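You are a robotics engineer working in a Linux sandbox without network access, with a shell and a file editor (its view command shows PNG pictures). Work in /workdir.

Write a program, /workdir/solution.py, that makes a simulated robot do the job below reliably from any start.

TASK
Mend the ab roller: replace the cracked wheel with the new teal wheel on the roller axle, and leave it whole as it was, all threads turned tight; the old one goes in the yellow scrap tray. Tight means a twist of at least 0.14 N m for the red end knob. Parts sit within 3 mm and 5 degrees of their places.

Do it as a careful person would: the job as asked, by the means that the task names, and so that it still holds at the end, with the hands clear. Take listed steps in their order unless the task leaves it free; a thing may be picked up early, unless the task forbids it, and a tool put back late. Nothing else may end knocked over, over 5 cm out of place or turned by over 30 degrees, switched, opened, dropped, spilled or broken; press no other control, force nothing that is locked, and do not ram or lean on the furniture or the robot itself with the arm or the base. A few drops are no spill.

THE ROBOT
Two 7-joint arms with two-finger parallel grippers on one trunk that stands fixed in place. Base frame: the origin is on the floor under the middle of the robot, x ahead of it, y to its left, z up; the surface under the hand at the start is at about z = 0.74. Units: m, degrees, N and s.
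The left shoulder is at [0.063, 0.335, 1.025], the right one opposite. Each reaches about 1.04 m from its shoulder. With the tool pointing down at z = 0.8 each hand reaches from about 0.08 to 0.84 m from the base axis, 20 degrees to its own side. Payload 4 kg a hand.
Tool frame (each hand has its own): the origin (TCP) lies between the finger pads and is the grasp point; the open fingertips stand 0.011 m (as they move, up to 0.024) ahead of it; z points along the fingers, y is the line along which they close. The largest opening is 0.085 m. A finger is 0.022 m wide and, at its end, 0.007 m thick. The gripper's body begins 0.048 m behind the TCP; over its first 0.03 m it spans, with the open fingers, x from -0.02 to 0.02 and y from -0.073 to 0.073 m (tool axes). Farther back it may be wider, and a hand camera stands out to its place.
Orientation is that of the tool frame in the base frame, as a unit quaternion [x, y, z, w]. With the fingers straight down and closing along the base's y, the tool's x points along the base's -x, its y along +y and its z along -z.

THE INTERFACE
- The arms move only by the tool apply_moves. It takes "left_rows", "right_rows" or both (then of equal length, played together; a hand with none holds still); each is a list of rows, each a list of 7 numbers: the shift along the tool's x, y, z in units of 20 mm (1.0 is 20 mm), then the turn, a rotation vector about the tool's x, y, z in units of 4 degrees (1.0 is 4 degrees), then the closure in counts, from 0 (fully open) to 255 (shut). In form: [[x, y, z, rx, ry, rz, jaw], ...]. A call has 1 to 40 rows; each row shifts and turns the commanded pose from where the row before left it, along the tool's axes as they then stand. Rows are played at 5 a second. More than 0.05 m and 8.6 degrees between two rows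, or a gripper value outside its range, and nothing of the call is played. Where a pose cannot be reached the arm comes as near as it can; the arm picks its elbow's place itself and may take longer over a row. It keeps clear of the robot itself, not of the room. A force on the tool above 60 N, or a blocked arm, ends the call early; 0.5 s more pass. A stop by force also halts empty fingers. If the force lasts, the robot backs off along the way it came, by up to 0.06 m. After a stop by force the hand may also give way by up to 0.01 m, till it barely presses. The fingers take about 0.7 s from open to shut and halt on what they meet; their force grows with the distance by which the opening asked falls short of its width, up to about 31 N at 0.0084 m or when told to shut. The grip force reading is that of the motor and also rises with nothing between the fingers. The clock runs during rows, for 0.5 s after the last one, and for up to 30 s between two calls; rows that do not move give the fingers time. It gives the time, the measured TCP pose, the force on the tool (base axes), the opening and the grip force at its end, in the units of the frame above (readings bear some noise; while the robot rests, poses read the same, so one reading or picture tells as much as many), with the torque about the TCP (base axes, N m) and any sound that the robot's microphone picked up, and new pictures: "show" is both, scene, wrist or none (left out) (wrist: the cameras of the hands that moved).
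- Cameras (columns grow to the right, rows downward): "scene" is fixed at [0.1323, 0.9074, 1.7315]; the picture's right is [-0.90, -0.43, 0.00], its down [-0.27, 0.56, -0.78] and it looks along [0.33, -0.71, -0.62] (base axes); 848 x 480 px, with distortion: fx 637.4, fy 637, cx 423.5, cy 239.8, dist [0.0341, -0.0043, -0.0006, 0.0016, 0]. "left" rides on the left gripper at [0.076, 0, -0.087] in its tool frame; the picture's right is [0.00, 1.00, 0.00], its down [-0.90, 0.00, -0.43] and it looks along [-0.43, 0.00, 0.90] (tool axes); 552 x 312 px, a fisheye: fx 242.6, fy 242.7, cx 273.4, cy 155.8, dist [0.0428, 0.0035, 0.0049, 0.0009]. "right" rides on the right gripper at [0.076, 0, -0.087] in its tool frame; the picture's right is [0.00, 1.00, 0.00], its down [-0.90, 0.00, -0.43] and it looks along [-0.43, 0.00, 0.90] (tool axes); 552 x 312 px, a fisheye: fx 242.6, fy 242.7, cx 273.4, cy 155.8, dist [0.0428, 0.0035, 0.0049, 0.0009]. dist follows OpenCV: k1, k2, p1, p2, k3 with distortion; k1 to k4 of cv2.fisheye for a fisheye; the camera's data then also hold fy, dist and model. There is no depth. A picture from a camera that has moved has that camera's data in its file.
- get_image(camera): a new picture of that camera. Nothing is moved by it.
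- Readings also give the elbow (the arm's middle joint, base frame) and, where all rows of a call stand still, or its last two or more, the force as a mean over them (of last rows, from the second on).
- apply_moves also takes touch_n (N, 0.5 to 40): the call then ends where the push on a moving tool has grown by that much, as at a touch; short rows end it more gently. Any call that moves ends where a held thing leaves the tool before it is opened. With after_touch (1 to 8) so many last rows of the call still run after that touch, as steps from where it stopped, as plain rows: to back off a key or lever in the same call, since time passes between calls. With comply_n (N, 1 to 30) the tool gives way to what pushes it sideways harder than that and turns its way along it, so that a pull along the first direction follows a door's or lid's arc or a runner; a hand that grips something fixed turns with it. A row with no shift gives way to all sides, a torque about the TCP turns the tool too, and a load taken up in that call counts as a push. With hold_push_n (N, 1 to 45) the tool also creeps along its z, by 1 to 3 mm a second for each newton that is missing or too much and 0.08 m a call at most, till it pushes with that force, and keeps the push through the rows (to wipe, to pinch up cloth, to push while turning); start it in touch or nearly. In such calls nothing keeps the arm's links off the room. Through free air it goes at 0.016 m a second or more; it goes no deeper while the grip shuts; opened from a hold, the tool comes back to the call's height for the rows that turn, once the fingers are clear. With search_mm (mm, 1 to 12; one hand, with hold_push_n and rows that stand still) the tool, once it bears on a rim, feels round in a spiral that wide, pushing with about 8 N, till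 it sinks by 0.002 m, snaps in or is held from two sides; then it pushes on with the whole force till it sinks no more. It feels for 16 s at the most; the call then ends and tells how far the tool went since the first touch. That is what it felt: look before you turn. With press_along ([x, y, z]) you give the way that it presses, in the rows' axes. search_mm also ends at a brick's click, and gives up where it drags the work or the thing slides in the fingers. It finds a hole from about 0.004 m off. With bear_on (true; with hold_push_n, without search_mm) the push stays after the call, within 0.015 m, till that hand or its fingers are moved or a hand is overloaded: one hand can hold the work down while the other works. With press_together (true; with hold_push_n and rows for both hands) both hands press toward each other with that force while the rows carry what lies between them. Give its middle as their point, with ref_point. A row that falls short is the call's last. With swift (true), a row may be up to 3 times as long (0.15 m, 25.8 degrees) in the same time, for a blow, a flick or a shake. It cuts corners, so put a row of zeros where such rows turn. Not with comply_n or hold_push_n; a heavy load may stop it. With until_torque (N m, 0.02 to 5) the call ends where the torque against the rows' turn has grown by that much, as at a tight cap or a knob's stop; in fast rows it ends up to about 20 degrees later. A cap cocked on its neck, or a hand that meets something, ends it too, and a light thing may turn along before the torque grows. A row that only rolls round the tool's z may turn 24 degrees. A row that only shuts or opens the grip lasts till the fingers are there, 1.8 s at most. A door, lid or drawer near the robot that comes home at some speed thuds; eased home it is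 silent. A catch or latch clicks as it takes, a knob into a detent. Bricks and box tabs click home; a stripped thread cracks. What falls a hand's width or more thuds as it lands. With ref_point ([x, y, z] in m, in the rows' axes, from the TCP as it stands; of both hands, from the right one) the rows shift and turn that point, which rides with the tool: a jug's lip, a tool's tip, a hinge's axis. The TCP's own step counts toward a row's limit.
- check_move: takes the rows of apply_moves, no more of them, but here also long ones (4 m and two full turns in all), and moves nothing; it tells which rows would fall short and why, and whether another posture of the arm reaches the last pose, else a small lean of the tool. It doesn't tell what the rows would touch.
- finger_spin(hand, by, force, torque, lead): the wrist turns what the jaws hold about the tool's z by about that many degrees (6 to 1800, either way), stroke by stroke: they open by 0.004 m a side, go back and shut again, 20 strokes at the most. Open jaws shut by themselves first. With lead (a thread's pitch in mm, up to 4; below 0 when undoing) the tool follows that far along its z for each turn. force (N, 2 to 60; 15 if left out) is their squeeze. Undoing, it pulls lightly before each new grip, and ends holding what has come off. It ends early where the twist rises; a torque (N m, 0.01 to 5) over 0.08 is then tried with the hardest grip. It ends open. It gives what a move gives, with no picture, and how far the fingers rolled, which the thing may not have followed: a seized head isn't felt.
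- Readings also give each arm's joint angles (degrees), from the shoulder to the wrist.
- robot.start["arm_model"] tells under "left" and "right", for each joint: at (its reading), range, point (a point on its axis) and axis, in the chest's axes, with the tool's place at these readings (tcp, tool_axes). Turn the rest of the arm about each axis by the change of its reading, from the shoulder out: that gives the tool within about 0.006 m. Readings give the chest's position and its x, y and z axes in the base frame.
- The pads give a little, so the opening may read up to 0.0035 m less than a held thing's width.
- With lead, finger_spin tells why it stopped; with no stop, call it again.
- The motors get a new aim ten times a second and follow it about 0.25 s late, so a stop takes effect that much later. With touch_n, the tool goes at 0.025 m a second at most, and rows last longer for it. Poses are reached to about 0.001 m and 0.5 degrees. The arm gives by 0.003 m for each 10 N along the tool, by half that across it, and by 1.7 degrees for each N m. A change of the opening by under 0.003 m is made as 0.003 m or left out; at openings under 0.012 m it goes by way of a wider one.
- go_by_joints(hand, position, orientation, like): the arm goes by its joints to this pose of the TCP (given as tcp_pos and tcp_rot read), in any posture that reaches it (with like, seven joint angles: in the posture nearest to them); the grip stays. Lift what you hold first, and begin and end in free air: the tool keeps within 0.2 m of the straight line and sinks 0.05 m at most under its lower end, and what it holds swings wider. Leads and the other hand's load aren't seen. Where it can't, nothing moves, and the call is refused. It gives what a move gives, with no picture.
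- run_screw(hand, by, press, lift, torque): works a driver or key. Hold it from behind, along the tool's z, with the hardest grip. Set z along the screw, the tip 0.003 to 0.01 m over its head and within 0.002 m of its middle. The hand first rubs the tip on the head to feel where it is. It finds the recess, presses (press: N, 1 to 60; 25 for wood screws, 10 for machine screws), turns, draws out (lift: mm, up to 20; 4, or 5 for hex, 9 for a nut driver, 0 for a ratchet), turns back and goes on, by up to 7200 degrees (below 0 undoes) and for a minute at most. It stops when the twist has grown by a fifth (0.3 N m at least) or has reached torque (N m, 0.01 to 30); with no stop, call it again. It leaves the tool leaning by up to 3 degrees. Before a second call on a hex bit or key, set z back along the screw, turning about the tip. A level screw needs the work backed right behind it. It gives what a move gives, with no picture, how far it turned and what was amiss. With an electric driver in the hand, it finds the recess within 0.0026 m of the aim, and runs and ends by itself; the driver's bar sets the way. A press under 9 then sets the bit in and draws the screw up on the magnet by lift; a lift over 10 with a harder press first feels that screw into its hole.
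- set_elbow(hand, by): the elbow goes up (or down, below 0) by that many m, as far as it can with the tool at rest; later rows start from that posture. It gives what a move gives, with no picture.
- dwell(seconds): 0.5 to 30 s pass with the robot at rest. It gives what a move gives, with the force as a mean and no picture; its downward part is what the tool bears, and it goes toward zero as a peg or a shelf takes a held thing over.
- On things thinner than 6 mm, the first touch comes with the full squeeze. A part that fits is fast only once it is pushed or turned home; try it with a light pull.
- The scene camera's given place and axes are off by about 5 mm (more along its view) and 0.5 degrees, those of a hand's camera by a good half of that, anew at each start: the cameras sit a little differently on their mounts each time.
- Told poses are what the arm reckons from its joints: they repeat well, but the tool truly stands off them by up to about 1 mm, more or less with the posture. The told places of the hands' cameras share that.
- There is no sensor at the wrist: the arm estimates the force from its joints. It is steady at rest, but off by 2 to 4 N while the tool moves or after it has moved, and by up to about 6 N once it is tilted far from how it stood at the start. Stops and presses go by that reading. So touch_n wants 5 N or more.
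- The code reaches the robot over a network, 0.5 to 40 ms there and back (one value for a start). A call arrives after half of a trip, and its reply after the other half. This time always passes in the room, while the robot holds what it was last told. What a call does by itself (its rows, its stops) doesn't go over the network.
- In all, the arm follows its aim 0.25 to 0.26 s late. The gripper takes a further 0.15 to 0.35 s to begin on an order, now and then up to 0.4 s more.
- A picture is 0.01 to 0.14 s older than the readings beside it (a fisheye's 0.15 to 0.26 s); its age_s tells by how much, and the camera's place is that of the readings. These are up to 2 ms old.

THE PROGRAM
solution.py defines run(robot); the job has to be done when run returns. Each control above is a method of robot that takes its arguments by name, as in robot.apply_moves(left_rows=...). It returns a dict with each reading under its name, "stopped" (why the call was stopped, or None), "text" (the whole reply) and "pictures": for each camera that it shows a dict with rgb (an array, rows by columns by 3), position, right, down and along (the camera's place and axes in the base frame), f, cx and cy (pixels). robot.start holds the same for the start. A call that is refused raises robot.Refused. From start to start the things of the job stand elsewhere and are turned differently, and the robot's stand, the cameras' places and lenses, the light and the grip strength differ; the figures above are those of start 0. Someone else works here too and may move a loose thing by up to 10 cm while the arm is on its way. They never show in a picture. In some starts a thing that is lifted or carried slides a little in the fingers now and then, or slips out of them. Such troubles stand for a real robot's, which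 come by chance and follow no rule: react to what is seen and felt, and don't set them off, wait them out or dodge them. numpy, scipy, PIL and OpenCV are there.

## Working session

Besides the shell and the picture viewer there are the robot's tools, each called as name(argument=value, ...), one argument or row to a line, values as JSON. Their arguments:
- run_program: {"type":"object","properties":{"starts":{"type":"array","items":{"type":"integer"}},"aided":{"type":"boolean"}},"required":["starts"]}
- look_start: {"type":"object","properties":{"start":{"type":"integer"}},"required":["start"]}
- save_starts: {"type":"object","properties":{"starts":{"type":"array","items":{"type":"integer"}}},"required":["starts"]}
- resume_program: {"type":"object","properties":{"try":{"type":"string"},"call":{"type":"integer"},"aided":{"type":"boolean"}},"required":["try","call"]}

Start 0 reads:
t: 0.0
left_tcp_pos: [0.3468, 0.1454, 1.1854]
left_tcp_rot: [0.001, 1.0, 0.0, 0.0]
left_ft_force: [0.0, 0.0, 0.0]
left_wrist_torque: [0.0, 0.0, 0.0]
left_width: 0.0853
left_gripper_force: 0.1
left_joint angles: [32.8, 4.2, 0.3, 76.5, 0.0, 99.3, 147.5]
left_elbow: [0.0891, 0.318, 1.444]
right_tcp_pos: [0.3613, -0.103, 1.1907]
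right_tcp_rot: [0.0, 1.0, 0.0, 0.0]
right_ft_force: [0.0, 0.0, 0.0]
right_wrist_torque: [0.0, 0.0, 0.0]
right_width: 0.0853
right_gripper_force: 0.1
right_joint angles: [35.8, 9.5, -1.3, 69.5, 0.2, 101.1, 143.0]
right_elbow: [0.119, -0.294, 1.4401]
chest position: [-0.0001, 0.0002, 1.0246]
chest axes: [[1.0, -0.0004, 0.0], [0.0004, 1.0, 0.0], [0.0, 0.0, 1.0]]
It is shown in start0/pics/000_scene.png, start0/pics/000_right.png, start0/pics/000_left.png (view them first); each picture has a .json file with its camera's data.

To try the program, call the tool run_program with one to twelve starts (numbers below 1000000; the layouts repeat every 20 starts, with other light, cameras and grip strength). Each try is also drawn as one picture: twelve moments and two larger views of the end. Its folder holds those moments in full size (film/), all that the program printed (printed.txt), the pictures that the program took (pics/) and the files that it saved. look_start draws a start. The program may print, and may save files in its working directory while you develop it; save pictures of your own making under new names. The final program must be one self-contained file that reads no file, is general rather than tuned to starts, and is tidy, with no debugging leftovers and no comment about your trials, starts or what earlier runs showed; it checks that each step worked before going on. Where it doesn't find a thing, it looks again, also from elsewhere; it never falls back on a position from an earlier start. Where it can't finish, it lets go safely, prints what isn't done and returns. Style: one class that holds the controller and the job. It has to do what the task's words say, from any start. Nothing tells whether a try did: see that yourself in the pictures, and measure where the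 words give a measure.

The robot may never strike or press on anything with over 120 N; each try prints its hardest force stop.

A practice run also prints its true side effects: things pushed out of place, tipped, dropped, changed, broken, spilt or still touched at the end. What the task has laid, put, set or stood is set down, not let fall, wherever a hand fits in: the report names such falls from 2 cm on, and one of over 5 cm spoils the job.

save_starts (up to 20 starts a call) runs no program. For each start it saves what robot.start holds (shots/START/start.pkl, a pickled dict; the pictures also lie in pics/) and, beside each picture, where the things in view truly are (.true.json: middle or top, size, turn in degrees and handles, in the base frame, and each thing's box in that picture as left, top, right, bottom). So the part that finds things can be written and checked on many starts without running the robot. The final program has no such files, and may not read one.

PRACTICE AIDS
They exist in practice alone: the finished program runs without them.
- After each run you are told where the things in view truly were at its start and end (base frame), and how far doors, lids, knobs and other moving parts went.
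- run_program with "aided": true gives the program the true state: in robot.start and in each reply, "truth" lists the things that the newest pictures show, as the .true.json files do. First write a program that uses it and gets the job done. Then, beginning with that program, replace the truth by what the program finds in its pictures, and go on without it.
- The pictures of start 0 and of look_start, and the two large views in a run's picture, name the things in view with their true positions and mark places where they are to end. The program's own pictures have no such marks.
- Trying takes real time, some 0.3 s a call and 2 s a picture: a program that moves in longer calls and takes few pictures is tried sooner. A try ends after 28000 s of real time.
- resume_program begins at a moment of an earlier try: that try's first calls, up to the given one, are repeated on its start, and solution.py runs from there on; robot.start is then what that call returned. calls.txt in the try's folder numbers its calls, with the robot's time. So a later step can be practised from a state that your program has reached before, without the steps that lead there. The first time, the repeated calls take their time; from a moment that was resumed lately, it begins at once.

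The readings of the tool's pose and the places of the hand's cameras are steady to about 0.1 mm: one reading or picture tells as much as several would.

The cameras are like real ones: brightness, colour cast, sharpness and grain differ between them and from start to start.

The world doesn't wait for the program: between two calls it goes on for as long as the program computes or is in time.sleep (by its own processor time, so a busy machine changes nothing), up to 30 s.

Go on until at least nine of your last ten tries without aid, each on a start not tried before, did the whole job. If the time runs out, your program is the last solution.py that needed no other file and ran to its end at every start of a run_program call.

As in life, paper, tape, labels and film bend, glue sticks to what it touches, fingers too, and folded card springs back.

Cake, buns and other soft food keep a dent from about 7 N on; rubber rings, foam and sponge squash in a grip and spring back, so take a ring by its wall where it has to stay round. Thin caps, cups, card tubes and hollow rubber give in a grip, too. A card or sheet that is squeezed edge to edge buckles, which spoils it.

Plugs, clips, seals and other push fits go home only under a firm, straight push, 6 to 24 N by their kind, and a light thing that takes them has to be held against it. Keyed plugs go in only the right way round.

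```bash
cd /workdir; ls -laR . | head -50; cat start0/pics/*.json; nproc; free -g; python3 -c "import cv2, numpy, scipy; print(cv2.__version__, numpy.__version__, scipy.__version__)"
```

```text
.:
total 16
drwxr-xr-x  4 agent agent 4096 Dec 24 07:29 .
drwxr-xr-x 22 root  root  4096 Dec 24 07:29 ..
drwxr-xr-x  2 agent agent 4096 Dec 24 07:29 pics
drwxr-xr-x  3 agent agent 4096 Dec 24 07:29 start0

./pics:
total 8
drwxr-xr-x 2 agent agent 4096 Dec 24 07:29 .
drwxr-xr-x 4 agent agent 4096 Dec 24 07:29 ..

./start0:
total 12
drwxr-xr-x 3 agent agent 4096 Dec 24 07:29 .
drwxr-xr-x 4 agent agent 4096 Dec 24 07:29 ..
drwxr-xr-x 2 agent agent 4096 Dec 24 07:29 pics

./start0/pics:
total 980
drwxr-xr-x 2 agent agent   4096 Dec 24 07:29 .
drwxr-xr-x 3 agent agent   4096 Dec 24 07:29 ..
-rw-r--r-- 1 agent agent    268 Jan  1  1970 000_left.json
-rw-r--r-- 1 agent agent 249534 Jan  1  1970 000_left.png
-rw-r--r-- 1 agent agent    270 Jan  1  1970 000_right.json
-rw-r--r-- 1 agent agent 222126 Jan  1  1970 000_right.png
-rw-r--r-- 1 agent agent    277 Jan  1  1970 000_scene.json
-rw-r--r-- 1 agent agent 504892 Jan  1  1970 000_scene.png
{"position": [0.2712, 0.1453, 1.2727], "right": [0.0003, 1.0, 0.0009], "down": [0.9019, -0.0007, 0.432], "along": [0.432, 0.0007, -0.9019], "f": 242.6, "cx": 273.4, "cy": 155.8, "fy": 242.7, "dist": [0.0428, 0.0035, 0.0049, 0.0009], "model": "fisheye", "age_s": 0.202}{"position": [0.2847, -0.1038, 1.2766], "right": [-0.0012, 1.0, 0.0002], "down": [0.9022, 0.001, 0.4315], "along": [0.4315, 0.0007, -0.9022], "f": 242.6, "cx": 273.4, "cy": 155.8, "fy": 242.7, "dist": [0.0428, 0.0035, 0.0049, 0.0009], "model": "fisheye", "age_s": 0.214}{"position": [0.1323, 0.9074, 1.7315], "right": [-0.9038, -0.4279, 0.0], "down": [-0.2666, 0.5631, -0.7822], "along": [0.3347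, -0.707, -0.6231], "f": 637.4, "cx": 423.5, "cy": 239.8, "fy": 637.0, "dist": [0.0341, -0.0043, -0.0006, 0.0016, 0], "model": "radial", "age_s": 0.132}2
               total        used        free      shared  buff/cache   available
Mem:               3           0           3           0           0           3
Swap:              0           0           0
4.12.0 2.3.5 1.16.1
```

View /workdir/start0/pics/000_scene.png

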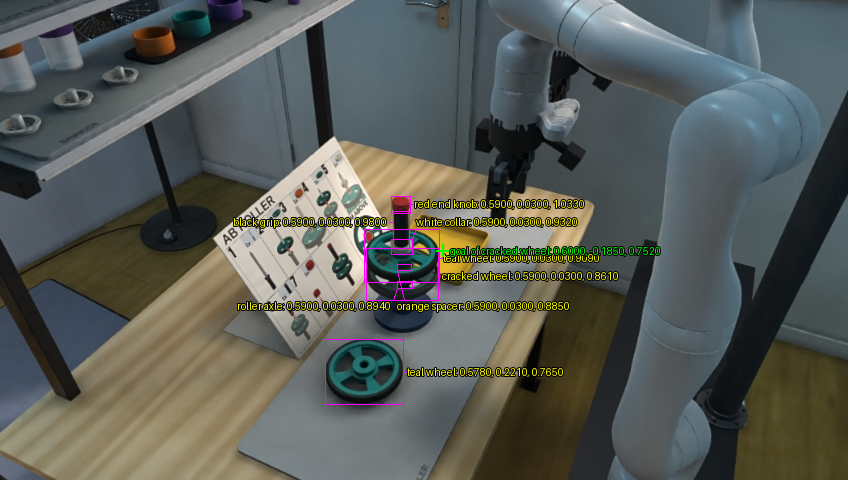

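View /workdir/start0/pics/000_right.png

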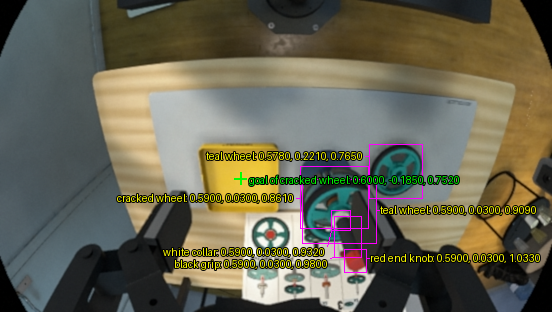

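View /workdir/start0/pics/000_left.png

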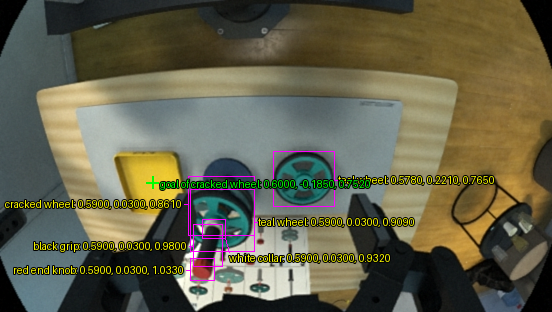

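save_starts(
  starts=[0,1,2,3,4,5,6,7,8,9,10,11,12,13,14,15,16,17,18,19],
)

```text
shots/0: start.pkl, pics/000_scene.true.json, pics/000_right.true.json, pics/000_left.true.json
shots/1: start.pkl, pics/000_scene.true.json, pics/000_right.true.json, pics/000_left.true.json
shots/2: start.pkl, pics/000_scene.true.json, pics/000_right.true.json, pics/000_left.true.json
shots/3: start.pkl, pics/000_scene.true.json, pics/000_right.true.json, pics/000_left.true.json
shots/4: start.pkl, pics/000_scene.true.json, pics/000_right.true.json, pics/000_left.true.json
shots/5: start.pkl, pics/000_scene.true.json, pics/000_right.true.json, pics/000_left.true.json
shots/6: start.pkl, pics/000_scene.true.json, pics/000_right.true.json, pics/000_left.true.json
shots/7: start.pkl, pics/000_scene.true.json, pics/000_right.true.json, pics/000_left.true.json
shots/8: start.pkl, pics/000_scene.true.json, pics/000_right.true.json, pics/000_left.true.json
shots/9: start.pkl, pics/000_scene.true.json, pics/000_right.true.json, pics/000_left.true.json
shots/10: start.pkl, pics/000_scene.true.json, pics/000_right.true.json, pics/000_left.true.json
shots/11: start.pkl, pics/000_scene.true.json, pics/000_right.true.json, pics/000_left.true.json
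shots/12: start.pkl, pics/000_scene.true.json, pics/000_right.true.json, pics/000_left.true.json
shots/13: start.pkl, pics/000_scene.true.json, pics/000_right.true.json, pics/000_left.true.json
shots/14: start.pkl, pics/000_scene.true.json, pics/000_right.true.json, pics/000_left.true.json
shots/15: start.pkl, pics/000_scene.true.json, pics/000_right.true.json, pics/000_left.true.json
shots/16: start.pkl, pics/000_scene.true.json, pics/000_right.true.json, pics/000_left.true.json
shots/17: start.pkl, pics/000_scene.true.json, pics/000_right.true.json, pics/000_left.true.json
shots/18: start.pkl, pics/000_scene.true.json, pics/000_right.true.json, pics/000_left.true.json
shots/19: start.pkl, pics/000_scene.true.json, pics/000_right.true.json, pics/000_left.true.json
```

```bash
cd /workdir; ls shots/0 shots/0/pics; cat shots/0/pics/000_scene.true.json; echo; python3 -c "
import pickle
d=pickle.load(open('shots/0/start.pkl','rb'))
for k,v in d.items():
    if k=='pictures':
        for c,p in v.items(): print(c,{a:(b if a!='rgb' else b.shape) for a,b in p.items()})
    else: print(k,repr(v))
"
```

```text
shots/0:
pics
start.pkl

shots/0/pics:
000_left.json
000_left.png
000_left.true.json
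000_right.json
000_right.png
000_right.true.json
000_scene.json
000_scene.png
000_scene.true.json
{"time_s": 0.0, "things": [{"name": "teal wheel", "centre": [0.578, 0.221, 0.765], "size": [0.15, 0.15, 0.034], "yaw": 140.0, "tilt": 0, "foot_top_z": [0.748, 0.782], "box": [325, 339, 403, 404]}, {"name": "orange spacer", "centre": [0.59, 0.03, 0.885], "size": [0.038, 0.036, 0.014], "yaw": -90.0, "tilt": 0, "foot_top_z": [0.878, 0.892], "box": [397, 264, 411, 270]}, {"name": "teal wheel", "centre": [0.59, 0.03, 0.909], "size": [0.15, 0.15, 0.034], "yaw": -90.0, "tilt": 0, "foot_top_z": [0.892, 0.926], "box": [364, 229, 439, 282]}, {"name": "white collar", "centre": [0.59, 0.03, 0.932], "size": [0.042, 0.04, 0.012], "yaw": -90.0, "tilt": 0, "foot_top_z": [0.926, 0.938], "box": [391, 239, 412, 254]}, {"name": "black grip", "centre": [0.59, 0.03, 0.98], "size": [0.03, 0.029, 0.085], "yaw": -90.0, "tilt": 0, "foot_top_z": [0.938, 1.023], "box": [393, 211, 409, 248]}, {"name": "red end knob", "centre": [0.59, 0.03, 1.033], "size": [0.034, 0.033, 0.018], "yaw": -90.0, "tilt": 0, "foot_top_z": [1.024, 1.042], "box": [391, 196, 410, 213]}, {"name": "cracked wheel", "centre": [0.59, 0.03, 0.861], "size": [0.15, 0.15, 0.034], "yaw": -90.0, "tilt": 0, "foot_top_z": [0.844, 0.878], "box": [366, 248, 438, 300]}, {"name": "scrap", "top": [0.6, -0.185, 0.752], "size": [0.184, 0.184], "yaw": -90.0}, {"name": "roller axle", "centre": [0.59, 0.03, 0.894], "size": [0.042, 0.042, 0.282], "yaw": -90.0, "tilt": 0, "foot_top_z": [0.753, 1.034], "box": [397, 281, 412, 288]}]}
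stopped None
text 't: 0.0\nleft_tcp_pos: [0.3468, 0.1454, 1.1854]\nleft_tcp_rot: [0.001, 1.0, 0.0, 0.0]\nleft_ft_force: [0.0, 0.0, 0.0]\nleft_wrist_torque: [0.0, 0.0, 0.0]\nleft_width: 0.0853\nleft_gripper_force: 0.1\nleft_joint angles: [32.8, 4.2, 0.3, 76.5, 0.0, 99.3, 147.5]\nleft_elbow: [0.0891, 0.318, 1.444]\nright_tcp_pos: [0.3613, -0.103, 1.1907]\nright_tcp_rot: [0.0, 1.0, 0.0, 0.0]\nright_ft_force: [0.0, 0.0, 0.0]\nright_wrist_torque: [0.0, 0.0, 0.0]\nright_width: 0.0853\nright_gripper_force: 0.1\nright_joint angles: [35.8, 9.5, -1.3, 69.5, 0.2, 101.1, 143.0]\nright_elbow: [0.119, -0.294, 1.4401]\nchest position: [-0.0001, 0.0002, 1.0246]\nchest axes: [[1.0, -0.0004, 0.0], [0.0004, 1.0, 0.0], [0.0, 0.0, 1.0]]'
t 0.0
left_tcp_pos [0.3468, 0.1454, 1.1854]
left_tcp_rot [0.001, 1.0, 0.0, 0.0]
left_ft_force [0.0, 0.0, 0.0]
left_wrist_torque [0.0, 0.0, 0.0]
left_width 0.0853
left_gripper_force 0.1
left_joint angles [32.8, 4.2, 0.3, 76.5, 0.0, 99.3, 147.5]
left_elbow [0.0891, 0.318, 1.444]
right_tcp_pos [0.3613, -0.103, 1.1907]
right_tcp_rot [0.0, 1.0, 0.0, 0.0]
right_ft_force [0.0, 0.0, 0.0]
right_wrist_torque [0.0, 0.0, 0.0]
right_width 0.0853
right_gripper_force 0.1
right_joint angles [35.8, 9.5, -1.3, 69.5, 0.2, 101.1, 143.0]
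right_elbow [0.119, -0.294, 1.4401]
chest position [-0.0001, 0.0002, 1.0246]
chest axes [[1.0, -0.0004, 0.0], [0.0004, 1.0, 0.0], [0.0, 0.0, 1.0]]
scene {'position': array([0.1323, 0.9074, 1.7315]), 'right': array([-0.9038, -0.4279,  0.    ]), 'down': array([-0.2666,  0.5631, -0.7822]), 'along': array([ 0.3347, -0.707 , -0.6231]), 'f': 637.4, 'cx': 423.5, 'cy': 239.8, 'fy': 637.0, 'dist': array([ 0.0341, -0.0043, -0.0006,  0.0016,  0.    ]), 'model': 'radial', 'age_s': 0.132, 'rgb': (480, 848, 3)}
right {'position': array([ 0.2847, -0.1038,  1.2766]), 'right': array([-1.2e-03,  1.0e+00,  2.0e-04]), 'down': array([0.9022, 0.001 , 0.4315]), 'along': array([ 4.315e-01,  7.000e-04, -9.022e-01]), 'f': 242.6, 'cx': 273.4, 'cy': 155.8, 'fy': 242.7, 'dist': array([0.0428, 0.0035, 0.0049, 0.0009]), 'model': 'fisheye', 'age_s': 0.214, 'rgb': (312, 552, 3)}
left {'position': array([0.2712, 0.1453, 1.2727]), 'right': array([3.e-04, 1.e+00, 9.e-04]), 'down': array([ 9.019e-01, -7.000e-04,  4.320e-01]), 'along': array([ 4.320e-01,  7.000e-04, -9.019e-01]), 'f': 242.6, 'cx': 273.4, 'cy': 155.8, 'fy': 242.7, 'dist': array([0.0428, 0.0035, 0.0049, 0.0009]), 'model': 'fisheye', 'age_s': 0.202, 'rgb': (312, 552, 3)}
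arm_model {'left': {'at': [32.75, 4.22, 0.25, 76.51, 0.01, 99.31, 147.54], 'range': [[-175.0, 175.0], [-126.0, 126.0], [-175.0, 175.0], [2.0, 145.0], [-175.0, 175.0], [-117.0, 117.0], [-175.0, 175.0]], 'point': [[0.06, 0.33, -0.1284], [0.0629, 0.3345, 0.0], [0.0794, 0.3315, 0.2098], [0.089, 0.3177, 0.4196], [0.2591, 0.2018, 0.4532], [0.3471, 0.1455, 0.4702], [0.347, 0.1455, 0.3028]], 'axis': [[0.0, 0.0, -1.0], [0.541, 0.841, 0.0], [0.0619, -0.0398, 0.9973], [0.5373, 0.8434, 0.0003], [0.8324, -0.5303, 0.161], [0.5372, 0.8434, 0.0005], [-0.0003, 0.0008, -1.0]], 'slides': [False, False, False, False, False, False, False], 'tcp': [0.3469, 0.1456, 0.1607], 'tool_axes': [[-1.0, 0.0006, 0.0003], [0.0006, 1.0, 0.0008], [-0.0003, 0.0008, -1.0]]}, 'right': {'at': [35.81, 9.48, -1.26, 69.47, 0.19, 101.07, 143.04], 'range': [[-175.0, 175.0], [-126.0, 126.0], [-175.0, 175.0], [2.0, 145.0], [-175.0, 175.0], [-117.0, 117.0], [-175.0, 175.0]], 'point': [[0.06, -0.33, -0.1284], [0.0631, -0.3344, 0.0], [0.095, -0.3193, 0.2075], [0.1192, -0.2939, 0.415], [0.2787, -0.1657, 0.455], [0.3616, -0.103, 0.4754], [0.3615, -0.1028, 0.3079]], 'axis': [[0.0, 0.0, 1.0], [-0.5851, 0.811, 0.0], [-0.1335, -0.0963, -0.9864], [-0.6025, 0.7981, 0.0036], [-0.7837, -0.5908, -0.1918], [-0.602, 0.7985, 0.0004], [0.0005, -0.0001, 1.0]], 'slides': [False, False, False, False, False, False, False], 'tcp': [0.3614, -0.1028, 0.1659], 'tool_axes': [[-1.0, -0.0009, 0.0005], [-0.0009, 1.0, 0.0001], [-0.0005, 0.0001, -1.0]]}}
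```

```bash
cd /workdir; python3 -c "
import json,pickle
for s in range(20):
    th={}
    for c in ['scene','left','right']:
        d=json.load(open(f'shots/{s}/pics/000_{c}.true.json'))
        for t in d['things']:
            th[(t['name'],tuple(t.get('centre',t.get('top'))))]=t
    d=pickle.load(open(f'shots/{s}/start.pkl','rb'))
    print('==',s,d['left_tcp_pos'],d['right_tcp_pos'],d['chest position'],d['pictures']['scene']['position'])
    for k,t in sorted(th.items(),key=lambda kv:kv[0][1][2]): print('   ',k[0],k[1],t['size'],t['yaw'],t.get('foot_top_z'))
"
python3 -c "
from PIL import Image
for c,(w,h) in {'scene':(848,480)}.items():
  for part in range(2):
    im=Image.new('RGB',(w*2,h*2))
    for i in range(4):
        im.paste(Image.open(f'shots/{i+4*part}/pics/000_{c}.png'),((i%2)*w,(i//2)*h))
    im.save(f'/tmp/m_{c}{part}.png')
"
```

```text
== 0 [0.3468, 0.1454, 1.1854] [0.3613, -0.103, 1.1907] [-0.0001, 0.0002, 1.0246] [0.1323 0.9074 1.7315]
    scrap (0.6, -0.185, 0.752) [0.184, 0.184] -90.0 None
    teal wheel (0.578, 0.221, 0.765) [0.15, 0.15, 0.034] 140.0 [0.748, 0.782]
    cracked wheel (0.59, 0.03, 0.861) [0.15, 0.15, 0.034] -90.0 [0.844, 0.878]
    orange spacer (0.59, 0.03, 0.885) [0.038, 0.036, 0.014] -90.0 [0.878, 0.892]
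    roller axle (0.59, 0.03, 0.894) [0.042, 0.042, 0.282] -90.0 [0.753, 1.034]
    teal wheel (0.59, 0.03, 0.909) [0.15, 0.15, 0.034] -90.0 [0.892, 0.926]
    white collar (0.59, 0.03, 0.932) [0.042, 0.04, 0.012] -90.0 [0.926, 0.938]
    black grip (0.59, 0.03, 0.98) [0.03, 0.029, 0.085] -90.0 [0.938, 1.023]
    red end knob (0.59, 0.03, 1.033) [0.034, 0.033, 0.018] -90.0 [1.024, 1.042]
== 1 [0.3695, 0.0707, 1.1945] [0.3252, -0.1884, 1.1894] [0.0001, -0.0001, 1.0249] [0.0852 0.5781 1.5612]
    scrap (0.5, -0.285, 0.752) [0.184, 0.184] -90.0 None
    teal wheel (0.506, 0.21, 0.765) [0.15, 0.15, 0.034] 156.0 [0.748, 0.782]
    cracked wheel (0.49, -0.07, 0.861) [0.15, 0.15, 0.034] -90.0 [0.844, 0.878]
    orange spacer (0.49, -0.07, 0.885) [0.038, 0.036, 0.014] -90.0 [0.878, 0.892]
    roller axle (0.49, -0.07, 0.894) [0.042, 0.042, 0.282] -90.0 [0.753, 1.034]
    teal wheel (0.49, -0.07, 0.909) [0.15, 0.15, 0.034] -90.0 [0.892, 0.926]
    white collar (0.49, -0.07, 0.932) [0.042, 0.04, 0.012] -90.0 [0.926, 0.938]
    black grip (0.49, -0.07, 0.98) [0.03, 0.029, 0.085] -90.0 [0.938, 1.023]
    red end knob (0.49, -0.07, 1.033) [0.034, 0.033, 0.018] -90.0 [1.024, 1.042]
== 2 [0.3253, 0.1889, 1.2341] [0.364, -0.0946, 1.2123] [0.0001, -0.0001, 1.0249] [ 0.1963 -0.5509  1.5731]
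    scrap (0.55, -0.185, 0.752) [0.184, 0.184] -90.0 None
    teal wheel (0.56, 0.264, 0.765) [0.15, 0.15, 0.034] 178.0 [0.748, 0.782]
    cracked wheel (0.54, 0.03, 0.861) [0.15, 0.15, 0.034] -90.0 [0.844, 0.878]
    orange spacer (0.54, 0.03, 0.885) [0.038, 0.036, 0.014] -90.0 [0.878, 0.892]
    roller axle (0.54, 0.03, 0.894) [0.042, 0.042, 0.282] -90.0 [0.753, 1.034]
    teal wheel (0.54, 0.03, 0.909) [0.15, 0.15, 0.034] -90.0 [0.892, 0.926]
    white collar (0.54, 0.03, 0.932) [0.042, 0.04, 0.012] -90.0 [0.926, 0.938]
    black grip (0.54, 0.03, 0.98) [0.03, 0.029, 0.085] -90.0 [0.938, 1.023]
    red end knob (0.54, 0.03, 1.033) [0.034, 0.033, 0.018] -90.0 [1.024, 1.042]
== 3 [0.3004, 0.2276, 1.2245] [0.3603, -0.1064, 1.1783] [-0.0001, -0.0001, 1.0248] [0.0484 0.5788 1.5599]
    scrap (0.55, -0.135, 0.752) [0.184, 0.184] -90.0 None
    teal wheel (0.517, 0.311, 0.765) [0.15, 0.15, 0.034] 96.0 [0.748, 0.782]
    cracked wheel (0.54, 0.08, 0.861) [0.15, 0.15, 0.034] -90.0 [0.844, 0.878]
    orange spacer (0.54, 0.08, 0.885) [0.038, 0.036, 0.014] -90.0 [0.878, 0.892]
    roller axle (0.54, 0.08, 0.894) [0.042, 0.042, 0.282] -90.0 [0.753, 1.034]
    teal wheel (0.54, 0.08, 0.909) [0.15, 0.15, 0.034] -90.0 [0.892, 0.926]
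    white collar (0.54, 0.08, 0.932) [0.042, 0.04, 0.012] -90.0 [0.926, 0.938]
    black grip (0.54, 0.08, 0.98) [0.03, 0.029, 0.085] -90.0 [0.938, 1.023]
    red end knob (0.54, 0.08, 1.033) [0.034, 0.033, 0.018] -90.0 [1.024, 1.042]
== 4 [0.3645, 0.0917, 1.1757] [0.3105, -0.2122, 1.2195] [0.0001, -0.0001, 1.0249] [ 0.0909 -0.589   1.6454]
    scrap (0.5, -0.335, 0.752) [0.184, 0.184] -90.0 None
    teal wheel (0.414, 0.105, 0.765) [0.15, 0.15, 0.034] -171.0 [0.748, 0.782]
    cracked wheel (0.49, -0.12, 0.861) [0.15, 0.15, 0.034] -90.0 [0.844, 0.878]
    orange spacer (0.49, -0.12, 0.885) [0.038, 0.036, 0.014] -90.0 [0.878, 0.892]
    roller axle (0.49, -0.12, 0.894) [0.042, 0.042, 0.282] -90.0 [0.753, 1.034]
    teal wheel (0.49, -0.12, 0.909) [0.15, 0.15, 0.034] -90.0 [0.892, 0.926]
    white collar (0.49, -0.12, 0.932) [0.042, 0.04, 0.012] -90.0 [0.926, 0.938]
    black grip (0.49, -0.12, 0.98) [0.03, 0.029, 0.085] -90.0 [0.938, 1.023]
    red end knob (0.49, -0.12, 1.033) [0.034, 0.033, 0.018] -90.0 [1.024, 1.042]
== 5 [0.4154, 0.1974, 1.122] [0.3389, -0.1631, 1.1747] [-0.0002, -0.0, 1.0247] [ 0.0742 -0.6289  1.9165]
    ab roller board (0.54, 0.03, 0.744) [0.86, 0.33, 0.008] -90.0 [0.74, 0.748]
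    scrap (0.6, -0.185, 0.752) [0.184, 0.184] -90.0 None
    teal wheel (0.534, 0.223, 0.765) [0.15, 0.15, 0.034] -126.0 [0.748, 0.782]
    repair stand (0.59, 0.03, 0.773) [0.13, 0.13, 0.05] -90.0 [0.748, 0.798]
    cracked wheel (0.59, 0.03, 0.861) [0.15, 0.15, 0.034] -90.0 [0.844, 0.878]
    orange spacer (0.59, 0.03, 0.885) [0.038, 0.036, 0.014] -90.0 [0.878, 0.892]
    roller axle (0.59, 0.03, 0.894) [0.042, 0.042, 0.282] -90.0 [0.753, 1.034]
    teal wheel (0.59, 0.03, 0.909) [0.15, 0.15, 0.034] -90.0 [0.892, 0.926]
    white collar (0.59, 0.03, 0.932) [0.042, 0.04, 0.012] -90.0 [0.926, 0.938]
    black grip (0.59, 0.03, 0.98) [0.03, 0.029, 0.085] -90.0 [0.938, 1.023]
    red end knob (0.59, 0.03, 1.033) [0.034, 0.033, 0.018] -90.0 [1.024, 1.042]
== 6 [0.3386, 0.1638, 1.2194] [0.418, -0.1914, 1.1221] [0.0001, -0.0, 1.0248] [0.321  0.639  1.6116]
    ab roller board (0.59, -0.02, 0.744) [0.86, 0.33, 0.008] -90.0 [0.74, 0.748]
    scrap (0.65, -0.235, 0.752) [0.184, 0.184] -90.0 None
    yellow scrap tray (0.65, -0.235, 0.762) [0.19, 0.19, 0.028] -90.0 [0.748, 0.776]
    teal wheel (0.659, 0.285, 0.765) [0.15, 0.15, 0.034] 179.0 [0.748, 0.782]
    cracked wheel (0.64, -0.02, 0.861) [0.15, 0.15, 0.034] -90.0 [0.844, 0.878]
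    orange spacer (0.64, -0.02, 0.885) [0.038, 0.036, 0.014] -90.0 [0.878, 0.892]
    roller axle (0.64, -0.02, 0.894) [0.042, 0.042, 0.282] -90.0 [0.753, 1.034]
    teal wheel (0.64, -0.02, 0.909) [0.15, 0.15, 0.034] -90.0 [0.892, 0.926]
    white collar (0.64, -0.02, 0.932) [0.042, 0.04, 0.012] -90.0 [0.926, 0.938]
    black grip (0.64, -0.02, 0.98) [0.03, 0.029, 0.085] -90.0 [0.938, 1.023]
    red end knob (0.64, -0.02, 1.033) [0.034, 0.033, 0.018] -90.0 [1.024, 1.042]
== 7 [0.3634, 0.0969, 1.1505] [0.3074, -0.2173, 1.2318] [-0.0001, 0.0001, 1.0248] [ 0.1941 -0.7469  1.4901]
    ab roller board (0.44, -0.07, 0.744) [0.86, 0.33, 0.008] -90.0 [0.74, 0.748]
    scrap (0.5, -0.285, 0.752) [0.184, 0.184] -90.0 None
    teal wheel (0.502, 0.22, 0.765) [0.15, 0.15, 0.034] 25.0 [0.748, 0.782]
    repair stand (0.49, -0.07, 0.773) [0.13, 0.13, 0.05] -90.0 [0.748, 0.798]
    cracked wheel (0.49, -0.07, 0.861) [0.15, 0.15, 0.034] -90.0 [0.844, 0.878]
    orange spacer (0.49, -0.07, 0.885) [0.038, 0.036, 0.014] -90.0 [0.878, 0.892]
    roller axle (0.49, -0.07, 0.894) [0.042, 0.042, 0.282] -90.0 [0.753, 1.034]
    teal wheel (0.49, -0.07, 0.909) [0.15, 0.15, 0.034] -90.0 [0.892, 0.926]
    white collar (0.49, -0.07, 0.932) [0.042, 0.04, 0.012] -90.0 [0.926, 0.938]
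    black grip (0.49, -0.07, 0.98) [0.03, 0.029, 0.085] -90.0 [0.938, 1.023]
    red end knob (0.49, -0.07, 1.033) [0.034, 0.033, 0.018] -90.0 [1.024, 1.042]
== 8 [0.4292, 0.1649, 1.1218] [0.4163, -0.1957, 1.122] [-0.0, -0.0001, 1.0248] [-0.139  -1.0276  1.3454]
    ab roller board (0.44, -0.02, 0.744) [0.86, 0.33, 0.008] -90.0 [0.74, 0.748]
    scrap (0.5, -0.235, 0.752) [0.184, 0.184] -90.0 None
    yellow scrap tray (0.5, -0.235, 0.762) [0.19, 0.19, 0.028] -90.0 [0.748, 0.776]
    teal wheel (0.476, 0.28, 0.765) [0.15, 0.15, 0.034] 13.0 [0.748, 0.782]
    repair stand (0.49, -0.02, 0.773) [0.13, 0.13, 0.05] -90.0 [0.748, 0.798]
    cracked wheel (0.49, -0.02, 0.861) [0.15, 0.15, 0.034] -90.0 [0.844, 0.878]
    leaflet (0.715, -0.02, 0.873) [0.42, 0.193, 0.265] -90.0 [0.74, 1.005]
    orange spacer (0.49, -0.02, 0.885) [0.038, 0.036, 0.014] -90.0 [0.878, 0.892]
    roller axle (0.49, -0.02, 0.894) [0.042, 0.042, 0.282] -90.0 [0.753, 1.034]
    teal wheel (0.49, -0.02, 0.909) [0.15, 0.15, 0.034] -90.0 [0.892, 0.926]
    white collar (0.49, -0.02, 0.932) [0.042, 0.04, 0.012] -90.0 [0.926, 0.938]
    black grip (0.49, -0.02, 0.98) [0.03, 0.029, 0.085] -90.0 [0.938, 1.023]
    red end knob (0.49, -0.02, 1.033) [0.034, 0.033, 0.018] -90.0 [1.024, 1.042]
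== 9 [0.3998, 0.2281, 1.1219] [0.3543, -0.1265, 1.2057] [-0.0, -0.0001, 1.0247] [0.2171 0.8325 1.3044]
    ab roller board (0.44, 0.03, 0.744) [0.86, 0.33, 0.008] -90.0 [0.74, 0.748]
    scrap (0.5, -0.185, 0.752) [0.184, 0.184] -90.0 None
    teal wheel (0.426, 0.267, 0.765) [0.15, 0.15, 0.034] -153.0 [0.748, 0.782]
    repair stand (0.49, 0.03, 0.773) [0.13, 0.13, 0.05] -90.0 [0.748, 0.798]
    cracked wheel (0.49, 0.03, 0.861) [0.15, 0.15, 0.034] -90.0 [0.844, 0.878]
    orange spacer (0.49, 0.03, 0.885) [0.038, 0.036, 0.014] -90.0 [0.878, 0.892]
    roller axle (0.49, 0.03, 0.894) [0.042, 0.042, 0.282] -90.0 [0.753, 1.034]
    teal wheel (0.49, 0.03, 0.909) [0.15, 0.15, 0.034] -90.0 [0.892, 0.926]
    white collar (0.49, 0.03, 0.932) [0.042, 0.04, 0.012] -90.0 [0.926, 0.938]
    black grip (0.49, 0.03, 0.98) [0.03, 0.029, 0.085] -90.0 [0.938, 1.023]
    red end knob (0.49, 0.03, 1.033) [0.034, 0.033, 0.018] -90.0 [1.024, 1.042]
== 10 [0.3532, 0.1307, 1.1529] [0.3618, -0.1023, 1.1502] [-0.0001, -0.0001, 1.0249] [0.1958 0.7015 1.4267]
    ab roller board (0.44, 0.03, 0.744) [0.86, 0.33, 0.008] -90.0 [0.74, 0.748]
    scrap (0.5, -0.185, 0.752) [0.184, 0.184] -90.0 None
    yellow scrap tray (0.5, -0.185, 0.762) [0.19, 0.19, 0.028] -90.0 [0.748, 0.776]
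    teal wheel (0.522, 0.205, 0.765) [0.15, 0.15, 0.034] -86.0 [0.748, 0.782]
    repair stand (0.49, 0.03, 0.773) [0.13, 0.13, 0.05] -90.0 [0.748, 0.798]
    cracked wheel (0.49, 0.03, 0.861) [0.15, 0.15, 0.034] -90.0 [0.844, 0.878]
    orange spacer (0.49, 0.03, 0.885) [0.038, 0.036, 0.014] -90.0 [0.878, 0.892]
    roller axle (0.49, 0.03, 0.894) [0.042, 0.042, 0.282] -90.0 [0.753, 1.034]
    teal wheel (0.49, 0.03, 0.909) [0.15, 0.15, 0.034] -90.0 [0.892, 0.926]
    white collar (0.49, 0.03, 0.932) [0.042, 0.04, 0.012] -90.0 [0.926, 0.938]
    black grip (0.49, 0.03, 0.98) [0.03, 0.029, 0.085] -90.0 [0.938, 1.023]
    red end knob (0.49, 0.03, 1.033) [0.034, 0.033, 0.018] -90.0 [1.024, 1.042]
== 11 [0.3578, 0.1164, 1.1653] [0.3336, -0.1729, 1.1883] [0.0001, -0.0001, 1.0248] [ 0.2288 -0.5413  1.6721]
    scrap (0.6, -0.285, 0.752) [0.184, 0.184] -90.0 None
    teal wheel (0.519, 0.206, 0.765) [0.15, 0.15, 0.034] -41.0 [0.748, 0.782]
    cracked wheel (0.59, -0.07, 0.861) [0.15, 0.15, 0.034] -90.0 [0.844, 0.878]
    orange spacer (0.59, -0.07, 0.885) [0.038, 0.036, 0.014] -90.0 [0.878, 0.892]
    roller axle (0.59, -0.07, 0.894) [0.042, 0.042, 0.282] -90.0 [0.753, 1.034]
    teal wheel (0.59, -0.07, 0.909) [0.15, 0.15, 0.034] -90.0 [0.892, 0.926]
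    white collar (0.59, -0.07, 0.932) [0.042, 0.04, 0.012] -90.0 [0.926, 0.938]
    black grip (0.59, -0.07, 0.98) [0.03, 0.029, 0.085] -90.0 [0.938, 1.023]
    red end knob (0.59, -0.07, 1.033) [0.034, 0.033, 0.018] -90.0 [1.024, 1.042]
== 12 [0.4482, 0.0982, 1.1222] [0.3358, -0.1686, 1.1886] [-0.0, -0.0, 1.025] [-0.1973 -1.1095  1.9741]
    ab roller board (0.59, -0.07, 0.744) [0.86, 0.33, 0.008] -90.0 [0.74, 0.748]
    scrap (0.65, -0.285, 0.752) [0.184, 0.184] -90.0 None
    teal wheel (0.547, 0.114, 0.765) [0.15, 0.15, 0.034] -36.0 [0.748, 0.782]
    repair stand (0.64, -0.07, 0.773) [0.13, 0.13, 0.05] -90.0 [0.748, 0.798]
    cracked wheel (0.64, -0.07, 0.861) [0.15, 0.15, 0.034] -90.0 [0.844, 0.878]
    orange spacer (0.64, -0.07, 0.885) [0.038, 0.036, 0.014] -90.0 [0.878, 0.892]
    roller axle (0.64, -0.07, 0.894) [0.042, 0.042, 0.282] -90.0 [0.753, 1.034]
    teal wheel (0.64, -0.07, 0.909) [0.15, 0.15, 0.034] -90.0 [0.892, 0.926]
    white collar (0.64, -0.07, 0.932) [0.042, 0.04, 0.012] -90.0 [0.926, 0.938]
    black grip (0.64, -0.07, 0.98) [0.03, 0.029, 0.085] -90.0 [0.938, 1.023]
    red end knob (0.64, -0.07, 1.033) [0.034, 0.033, 0.018] -90.0 [1.024, 1.042]
== 13 [0.3676, 0.079, 1.2023] [0.3728, -0.2703, 1.1555] [0.0001, 0.0001, 1.0248] [-0.0355  0.8295  1.6347]
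    scrap (0.5, -0.285, 0.752) [0.184, 0.184] -90.0 None
    yellow scrap tray (0.5, -0.285, 0.762) [0.19, 0.19, 0.028] -90.0 [0.748, 0.776]
    teal wheel (0.465, 0.117, 0.765) [0.15, 0.15, 0.034] 71.0 [0.748, 0.782]
    cracked wheel (0.49, -0.07, 0.861) [0.15, 0.15, 0.034] -90.0 [0.844, 0.878]
    orange spacer (0.49, -0.07, 0.885) [0.038, 0.036, 0.014] -90.0 [0.878, 0.892]
    roller axle (0.49, -0.07, 0.894) [0.042, 0.042, 0.282] -90.0 [0.753, 1.034]
    teal wheel (0.49, -0.07, 0.909) [0.15, 0.15, 0.034] -90.0 [0.892, 0.926]
    white collar (0.49, -0.07, 0.932) [0.042, 0.04, 0.012] -90.0 [0.926, 0.938]
    black grip (0.49, -0.07, 0.98) [0.03, 0.029, 0.085] -90.0 [0.938, 1.023]
    red end knob (0.49, -0.07, 1.033) [0.034, 0.033, 0.018] -90.0 [1.024, 1.042]
== 14 [0.3658, 0.0894, 1.1574] [0.3092, -0.2132, 1.2144] [-0.0002, -0.0, 1.0249] [-0.2193  1.3744  1.2467]
    ab roller board (0.44, -0.07, 0.744) [0.86, 0.33, 0.008] -90.0 [0.74, 0.748]
    scrap (0.5, -0.285, 0.752) [0.184, 0.184] -90.0 None
    teal wheel (0.391, 0.118, 0.765) [0.15, 0.15, 0.034] 27.0 [0.748, 0.782]
    repair stand (0.49, -0.07, 0.773) [0.13, 0.13, 0.05] -90.0 [0.748, 0.798]
    cracked wheel (0.49, -0.07, 0.861) [0.15, 0.15, 0.034] -90.0 [0.844, 0.878]
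    orange spacer (0.49, -0.07, 0.885) [0.038, 0.036, 0.014] -90.0 [0.878, 0.892]
    roller axle (0.49, -0.07, 0.894) [0.042, 0.042, 0.282] -90.0 [0.753, 1.034]
    teal wheel (0.49, -0.07, 0.909) [0.15, 0.15, 0.034] -90.0 [0.892, 0.926]
    white collar (0.49, -0.07, 0.932) [0.042, 0.04, 0.012] -90.0 [0.926, 0.938]
    black grip (0.49, -0.07, 0.98) [0.03, 0.029, 0.085] -90.0 [0.938, 1.023]
    red end knob (0.49, -0.07, 1.033) [0.034, 0.033, 0.018] -90.0 [1.024, 1.042]
== 15 [0.4478, 0.1048, 1.1221] [0.3307, -0.179, 1.2175] [0.0001, 0.0, 1.0248] [ 0.155  -0.7395  1.4712]
    ab roller board (0.44, -0.07, 0.744) [0.86, 0.33, 0.008] -90.0 [0.74, 0.748]
    scrap (0.5, -0.285, 0.752) [0.184, 0.184] -90.0 None
    teal wheel (0.493, 0.206, 0.765) [0.15, 0.15, 0.034] -19.0 [0.748, 0.782]
    repair stand (0.49, -0.07, 0.773) [0.13, 0.13, 0.05] -90.0 [0.748, 0.798]
    cracked wheel (0.49, -0.07, 0.861) [0.15, 0.15, 0.034] -90.0 [0.844, 0.878]
    leaflet (0.715, -0.07, 0.873) [0.42, 0.193, 0.265] -90.0 [0.74, 1.005]
    orange spacer (0.49, -0.07, 0.885) [0.038, 0.036, 0.014] -90.0 [0.878, 0.892]
    roller axle (0.49, -0.07, 0.894) [0.042, 0.042, 0.282] -90.0 [0.753, 1.034]
    teal wheel (0.49, -0.07, 0.909) [0.15, 0.15, 0.034] -90.0 [0.892, 0.926]
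    white collar (0.49, -0.07, 0.932) [0.042, 0.04, 0.012] -90.0 [0.926, 0.938]
    black grip (0.49, -0.07, 0.98) [0.03, 0.029, 0.085] -90.0 [0.938, 1.023]
    red end knob (0.49, -0.07, 1.033) [0.034, 0.033, 0.018] -90.0 [1.024, 1.042]
== 16 [0.3554, 0.1239, 1.1712] [0.4085, -0.2111, 1.1726] [0.0001, -0.0, 1.0248] [0.2413 0.5203 1.6224]
    scrap (0.55, -0.235, 0.752) [0.184, 0.184] -90.0 None
    yellow scrap tray (0.55, -0.235, 0.762) [0.19, 0.19, 0.028] -90.0 [0.748, 0.776]
    teal wheel (0.488, 0.208, 0.765) [0.15, 0.15, 0.034] -3.0 [0.748, 0.782]
    cracked wheel (0.54, -0.02, 0.861) [0.15, 0.15, 0.034] -90.0 [0.844, 0.878]
    orange spacer (0.54, -0.02, 0.885) [0.038, 0.036, 0.014] -90.0 [0.878, 0.892]
    roller axle (0.54, -0.02, 0.894) [0.042, 0.042, 0.282] -90.0 [0.753, 1.034]
    teal wheel (0.54, -0.02, 0.909) [0.15, 0.15, 0.034] -90.0 [0.892, 0.926]
    white collar (0.54, -0.02, 0.932) [0.042, 0.04, 0.012] -90.0 [0.926, 0.938]
    black grip (0.54, -0.02, 0.98) [0.03, 0.029, 0.085] -90.0 [0.938, 1.023]
    red end knob (0.54, -0.02, 1.033) [0.034, 0.033, 0.018] -90.0 [1.024, 1.042]
== 17 [0.3488, 0.1412, 1.2135] [0.3507, -0.1352, 1.1559] [-0.0, -0.0003, 1.025] [ 0.0024 -0.8724  1.709 ]
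    ab roller board (0.49, -0.02, 0.744) [0.86, 0.33, 0.008] -90.0 [0.74, 0.748]
    scrap (0.55, -0.235, 0.752) [0.184, 0.184] -90.0 None
    teal wheel (0.526, 0.145, 0.765) [0.15, 0.15, 0.034] 177.0 [0.748, 0.782]
    cracked wheel (0.54, -0.02, 0.861) [0.15, 0.15, 0.034] -90.0 [0.844, 0.878]
    orange spacer (0.54, -0.02, 0.885) [0.038, 0.036, 0.014] -90.0 [0.878, 0.892]
    roller axle (0.54, -0.02, 0.894) [0.042, 0.042, 0.282] -90.0 [0.753, 1.034]
    teal wheel (0.54, -0.02, 0.909) [0.15, 0.15, 0.034] -90.0 [0.892, 0.926]
    white collar (0.54, -0.02, 0.932) [0.042, 0.04, 0.012] -90.0 [0.926, 0.938]
    black grip (0.54, -0.02, 0.98) [0.03, 0.029, 0.085] -90.0 [0.938, 1.023]
    red end knob (0.54, -0.02, 1.033) [0.034, 0.033, 0.018] -90.0 [1.024, 1.042]
== 18 [0.3628, 0.0981, 1.2061] [0.3866, -0.2489, 1.184] [0.0001, -0.0001, 1.0249] [ 0.0043 -0.852   1.1699]
    scrap (0.5, -0.335, 0.752) [0.184, 0.184] -90.0 None
    teal wheel (0.505, 0.18, 0.765) [0.15, 0.15, 0.034] -112.0 [0.748, 0.782]
    cracked wheel (0.49, -0.12, 0.861) [0.15, 0.15, 0.034] -90.0 [0.844, 0.878]
    orange spacer (0.49, -0.12, 0.885) [0.038, 0.036, 0.014] -90.0 [0.878, 0.892]
    roller axle (0.49, -0.12, 0.894) [0.042, 0.042, 0.282] -90.0 [0.753, 1.034]
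    teal wheel (0.49, -0.12, 0.909) [0.15, 0.15, 0.034] -90.0 [0.892, 0.926]
    white collar (0.49, -0.12, 0.932) [0.042, 0.04, 0.012] -90.0 [0.926, 0.938]
    black grip (0.49, -0.12, 0.98) [0.03, 0.029, 0.085] -90.0 [0.938, 1.023]
    red end knob (0.49, -0.12, 1.033) [0.034, 0.033, 0.018] -90.0 [1.024, 1.042]
== 19 [0.4291, 0.1657, 1.1223] [0.3366, -0.168, 1.216] [-0.0002, 0.0, 1.0247] [-0.3127  1.4146  1.2874]
    ab roller board (0.49, -0.02, 0.744) [0.86, 0.33, 0.008] -90.0 [0.74, 0.748]
    scrap (0.55, -0.235, 0.752) [0.184, 0.184] -90.0 None
    teal wheel (0.561, 0.25, 0.765) [0.15, 0.15, 0.034] 17.0 [0.748, 0.782]
    repair stand (0.54, -0.02, 0.773) [0.13, 0.13, 0.05] -90.0 [0.748, 0.798]
    cracked wheel (0.54, -0.02, 0.861) [0.15, 0.15, 0.034] -90.0 [0.844, 0.878]
    orange spacer (0.54, -0.02, 0.885) [0.038, 0.036, 0.014] -90.0 [0.878, 0.892]
    roller axle (0.54, -0.02, 0.894) [0.042, 0.042, 0.282] -90.0 [0.753, 1.034]
    teal wheel (0.54, -0.02, 0.909) [0.15, 0.15, 0.034] -90.0 [0.892, 0.926]
    white collar (0.54, -0.02, 0.932) [0.042, 0.04, 0.012] -90.0 [0.926, 0.938]
    black grip (0.54, -0.02, 0.98) [0.03, 0.029, 0.085] -90.0 [0.938, 1.023]
    red end knob (0.54, -0.02, 1.033) [0.034, 0.033, 0.018] -90.0 [1.024, 1.042]
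```

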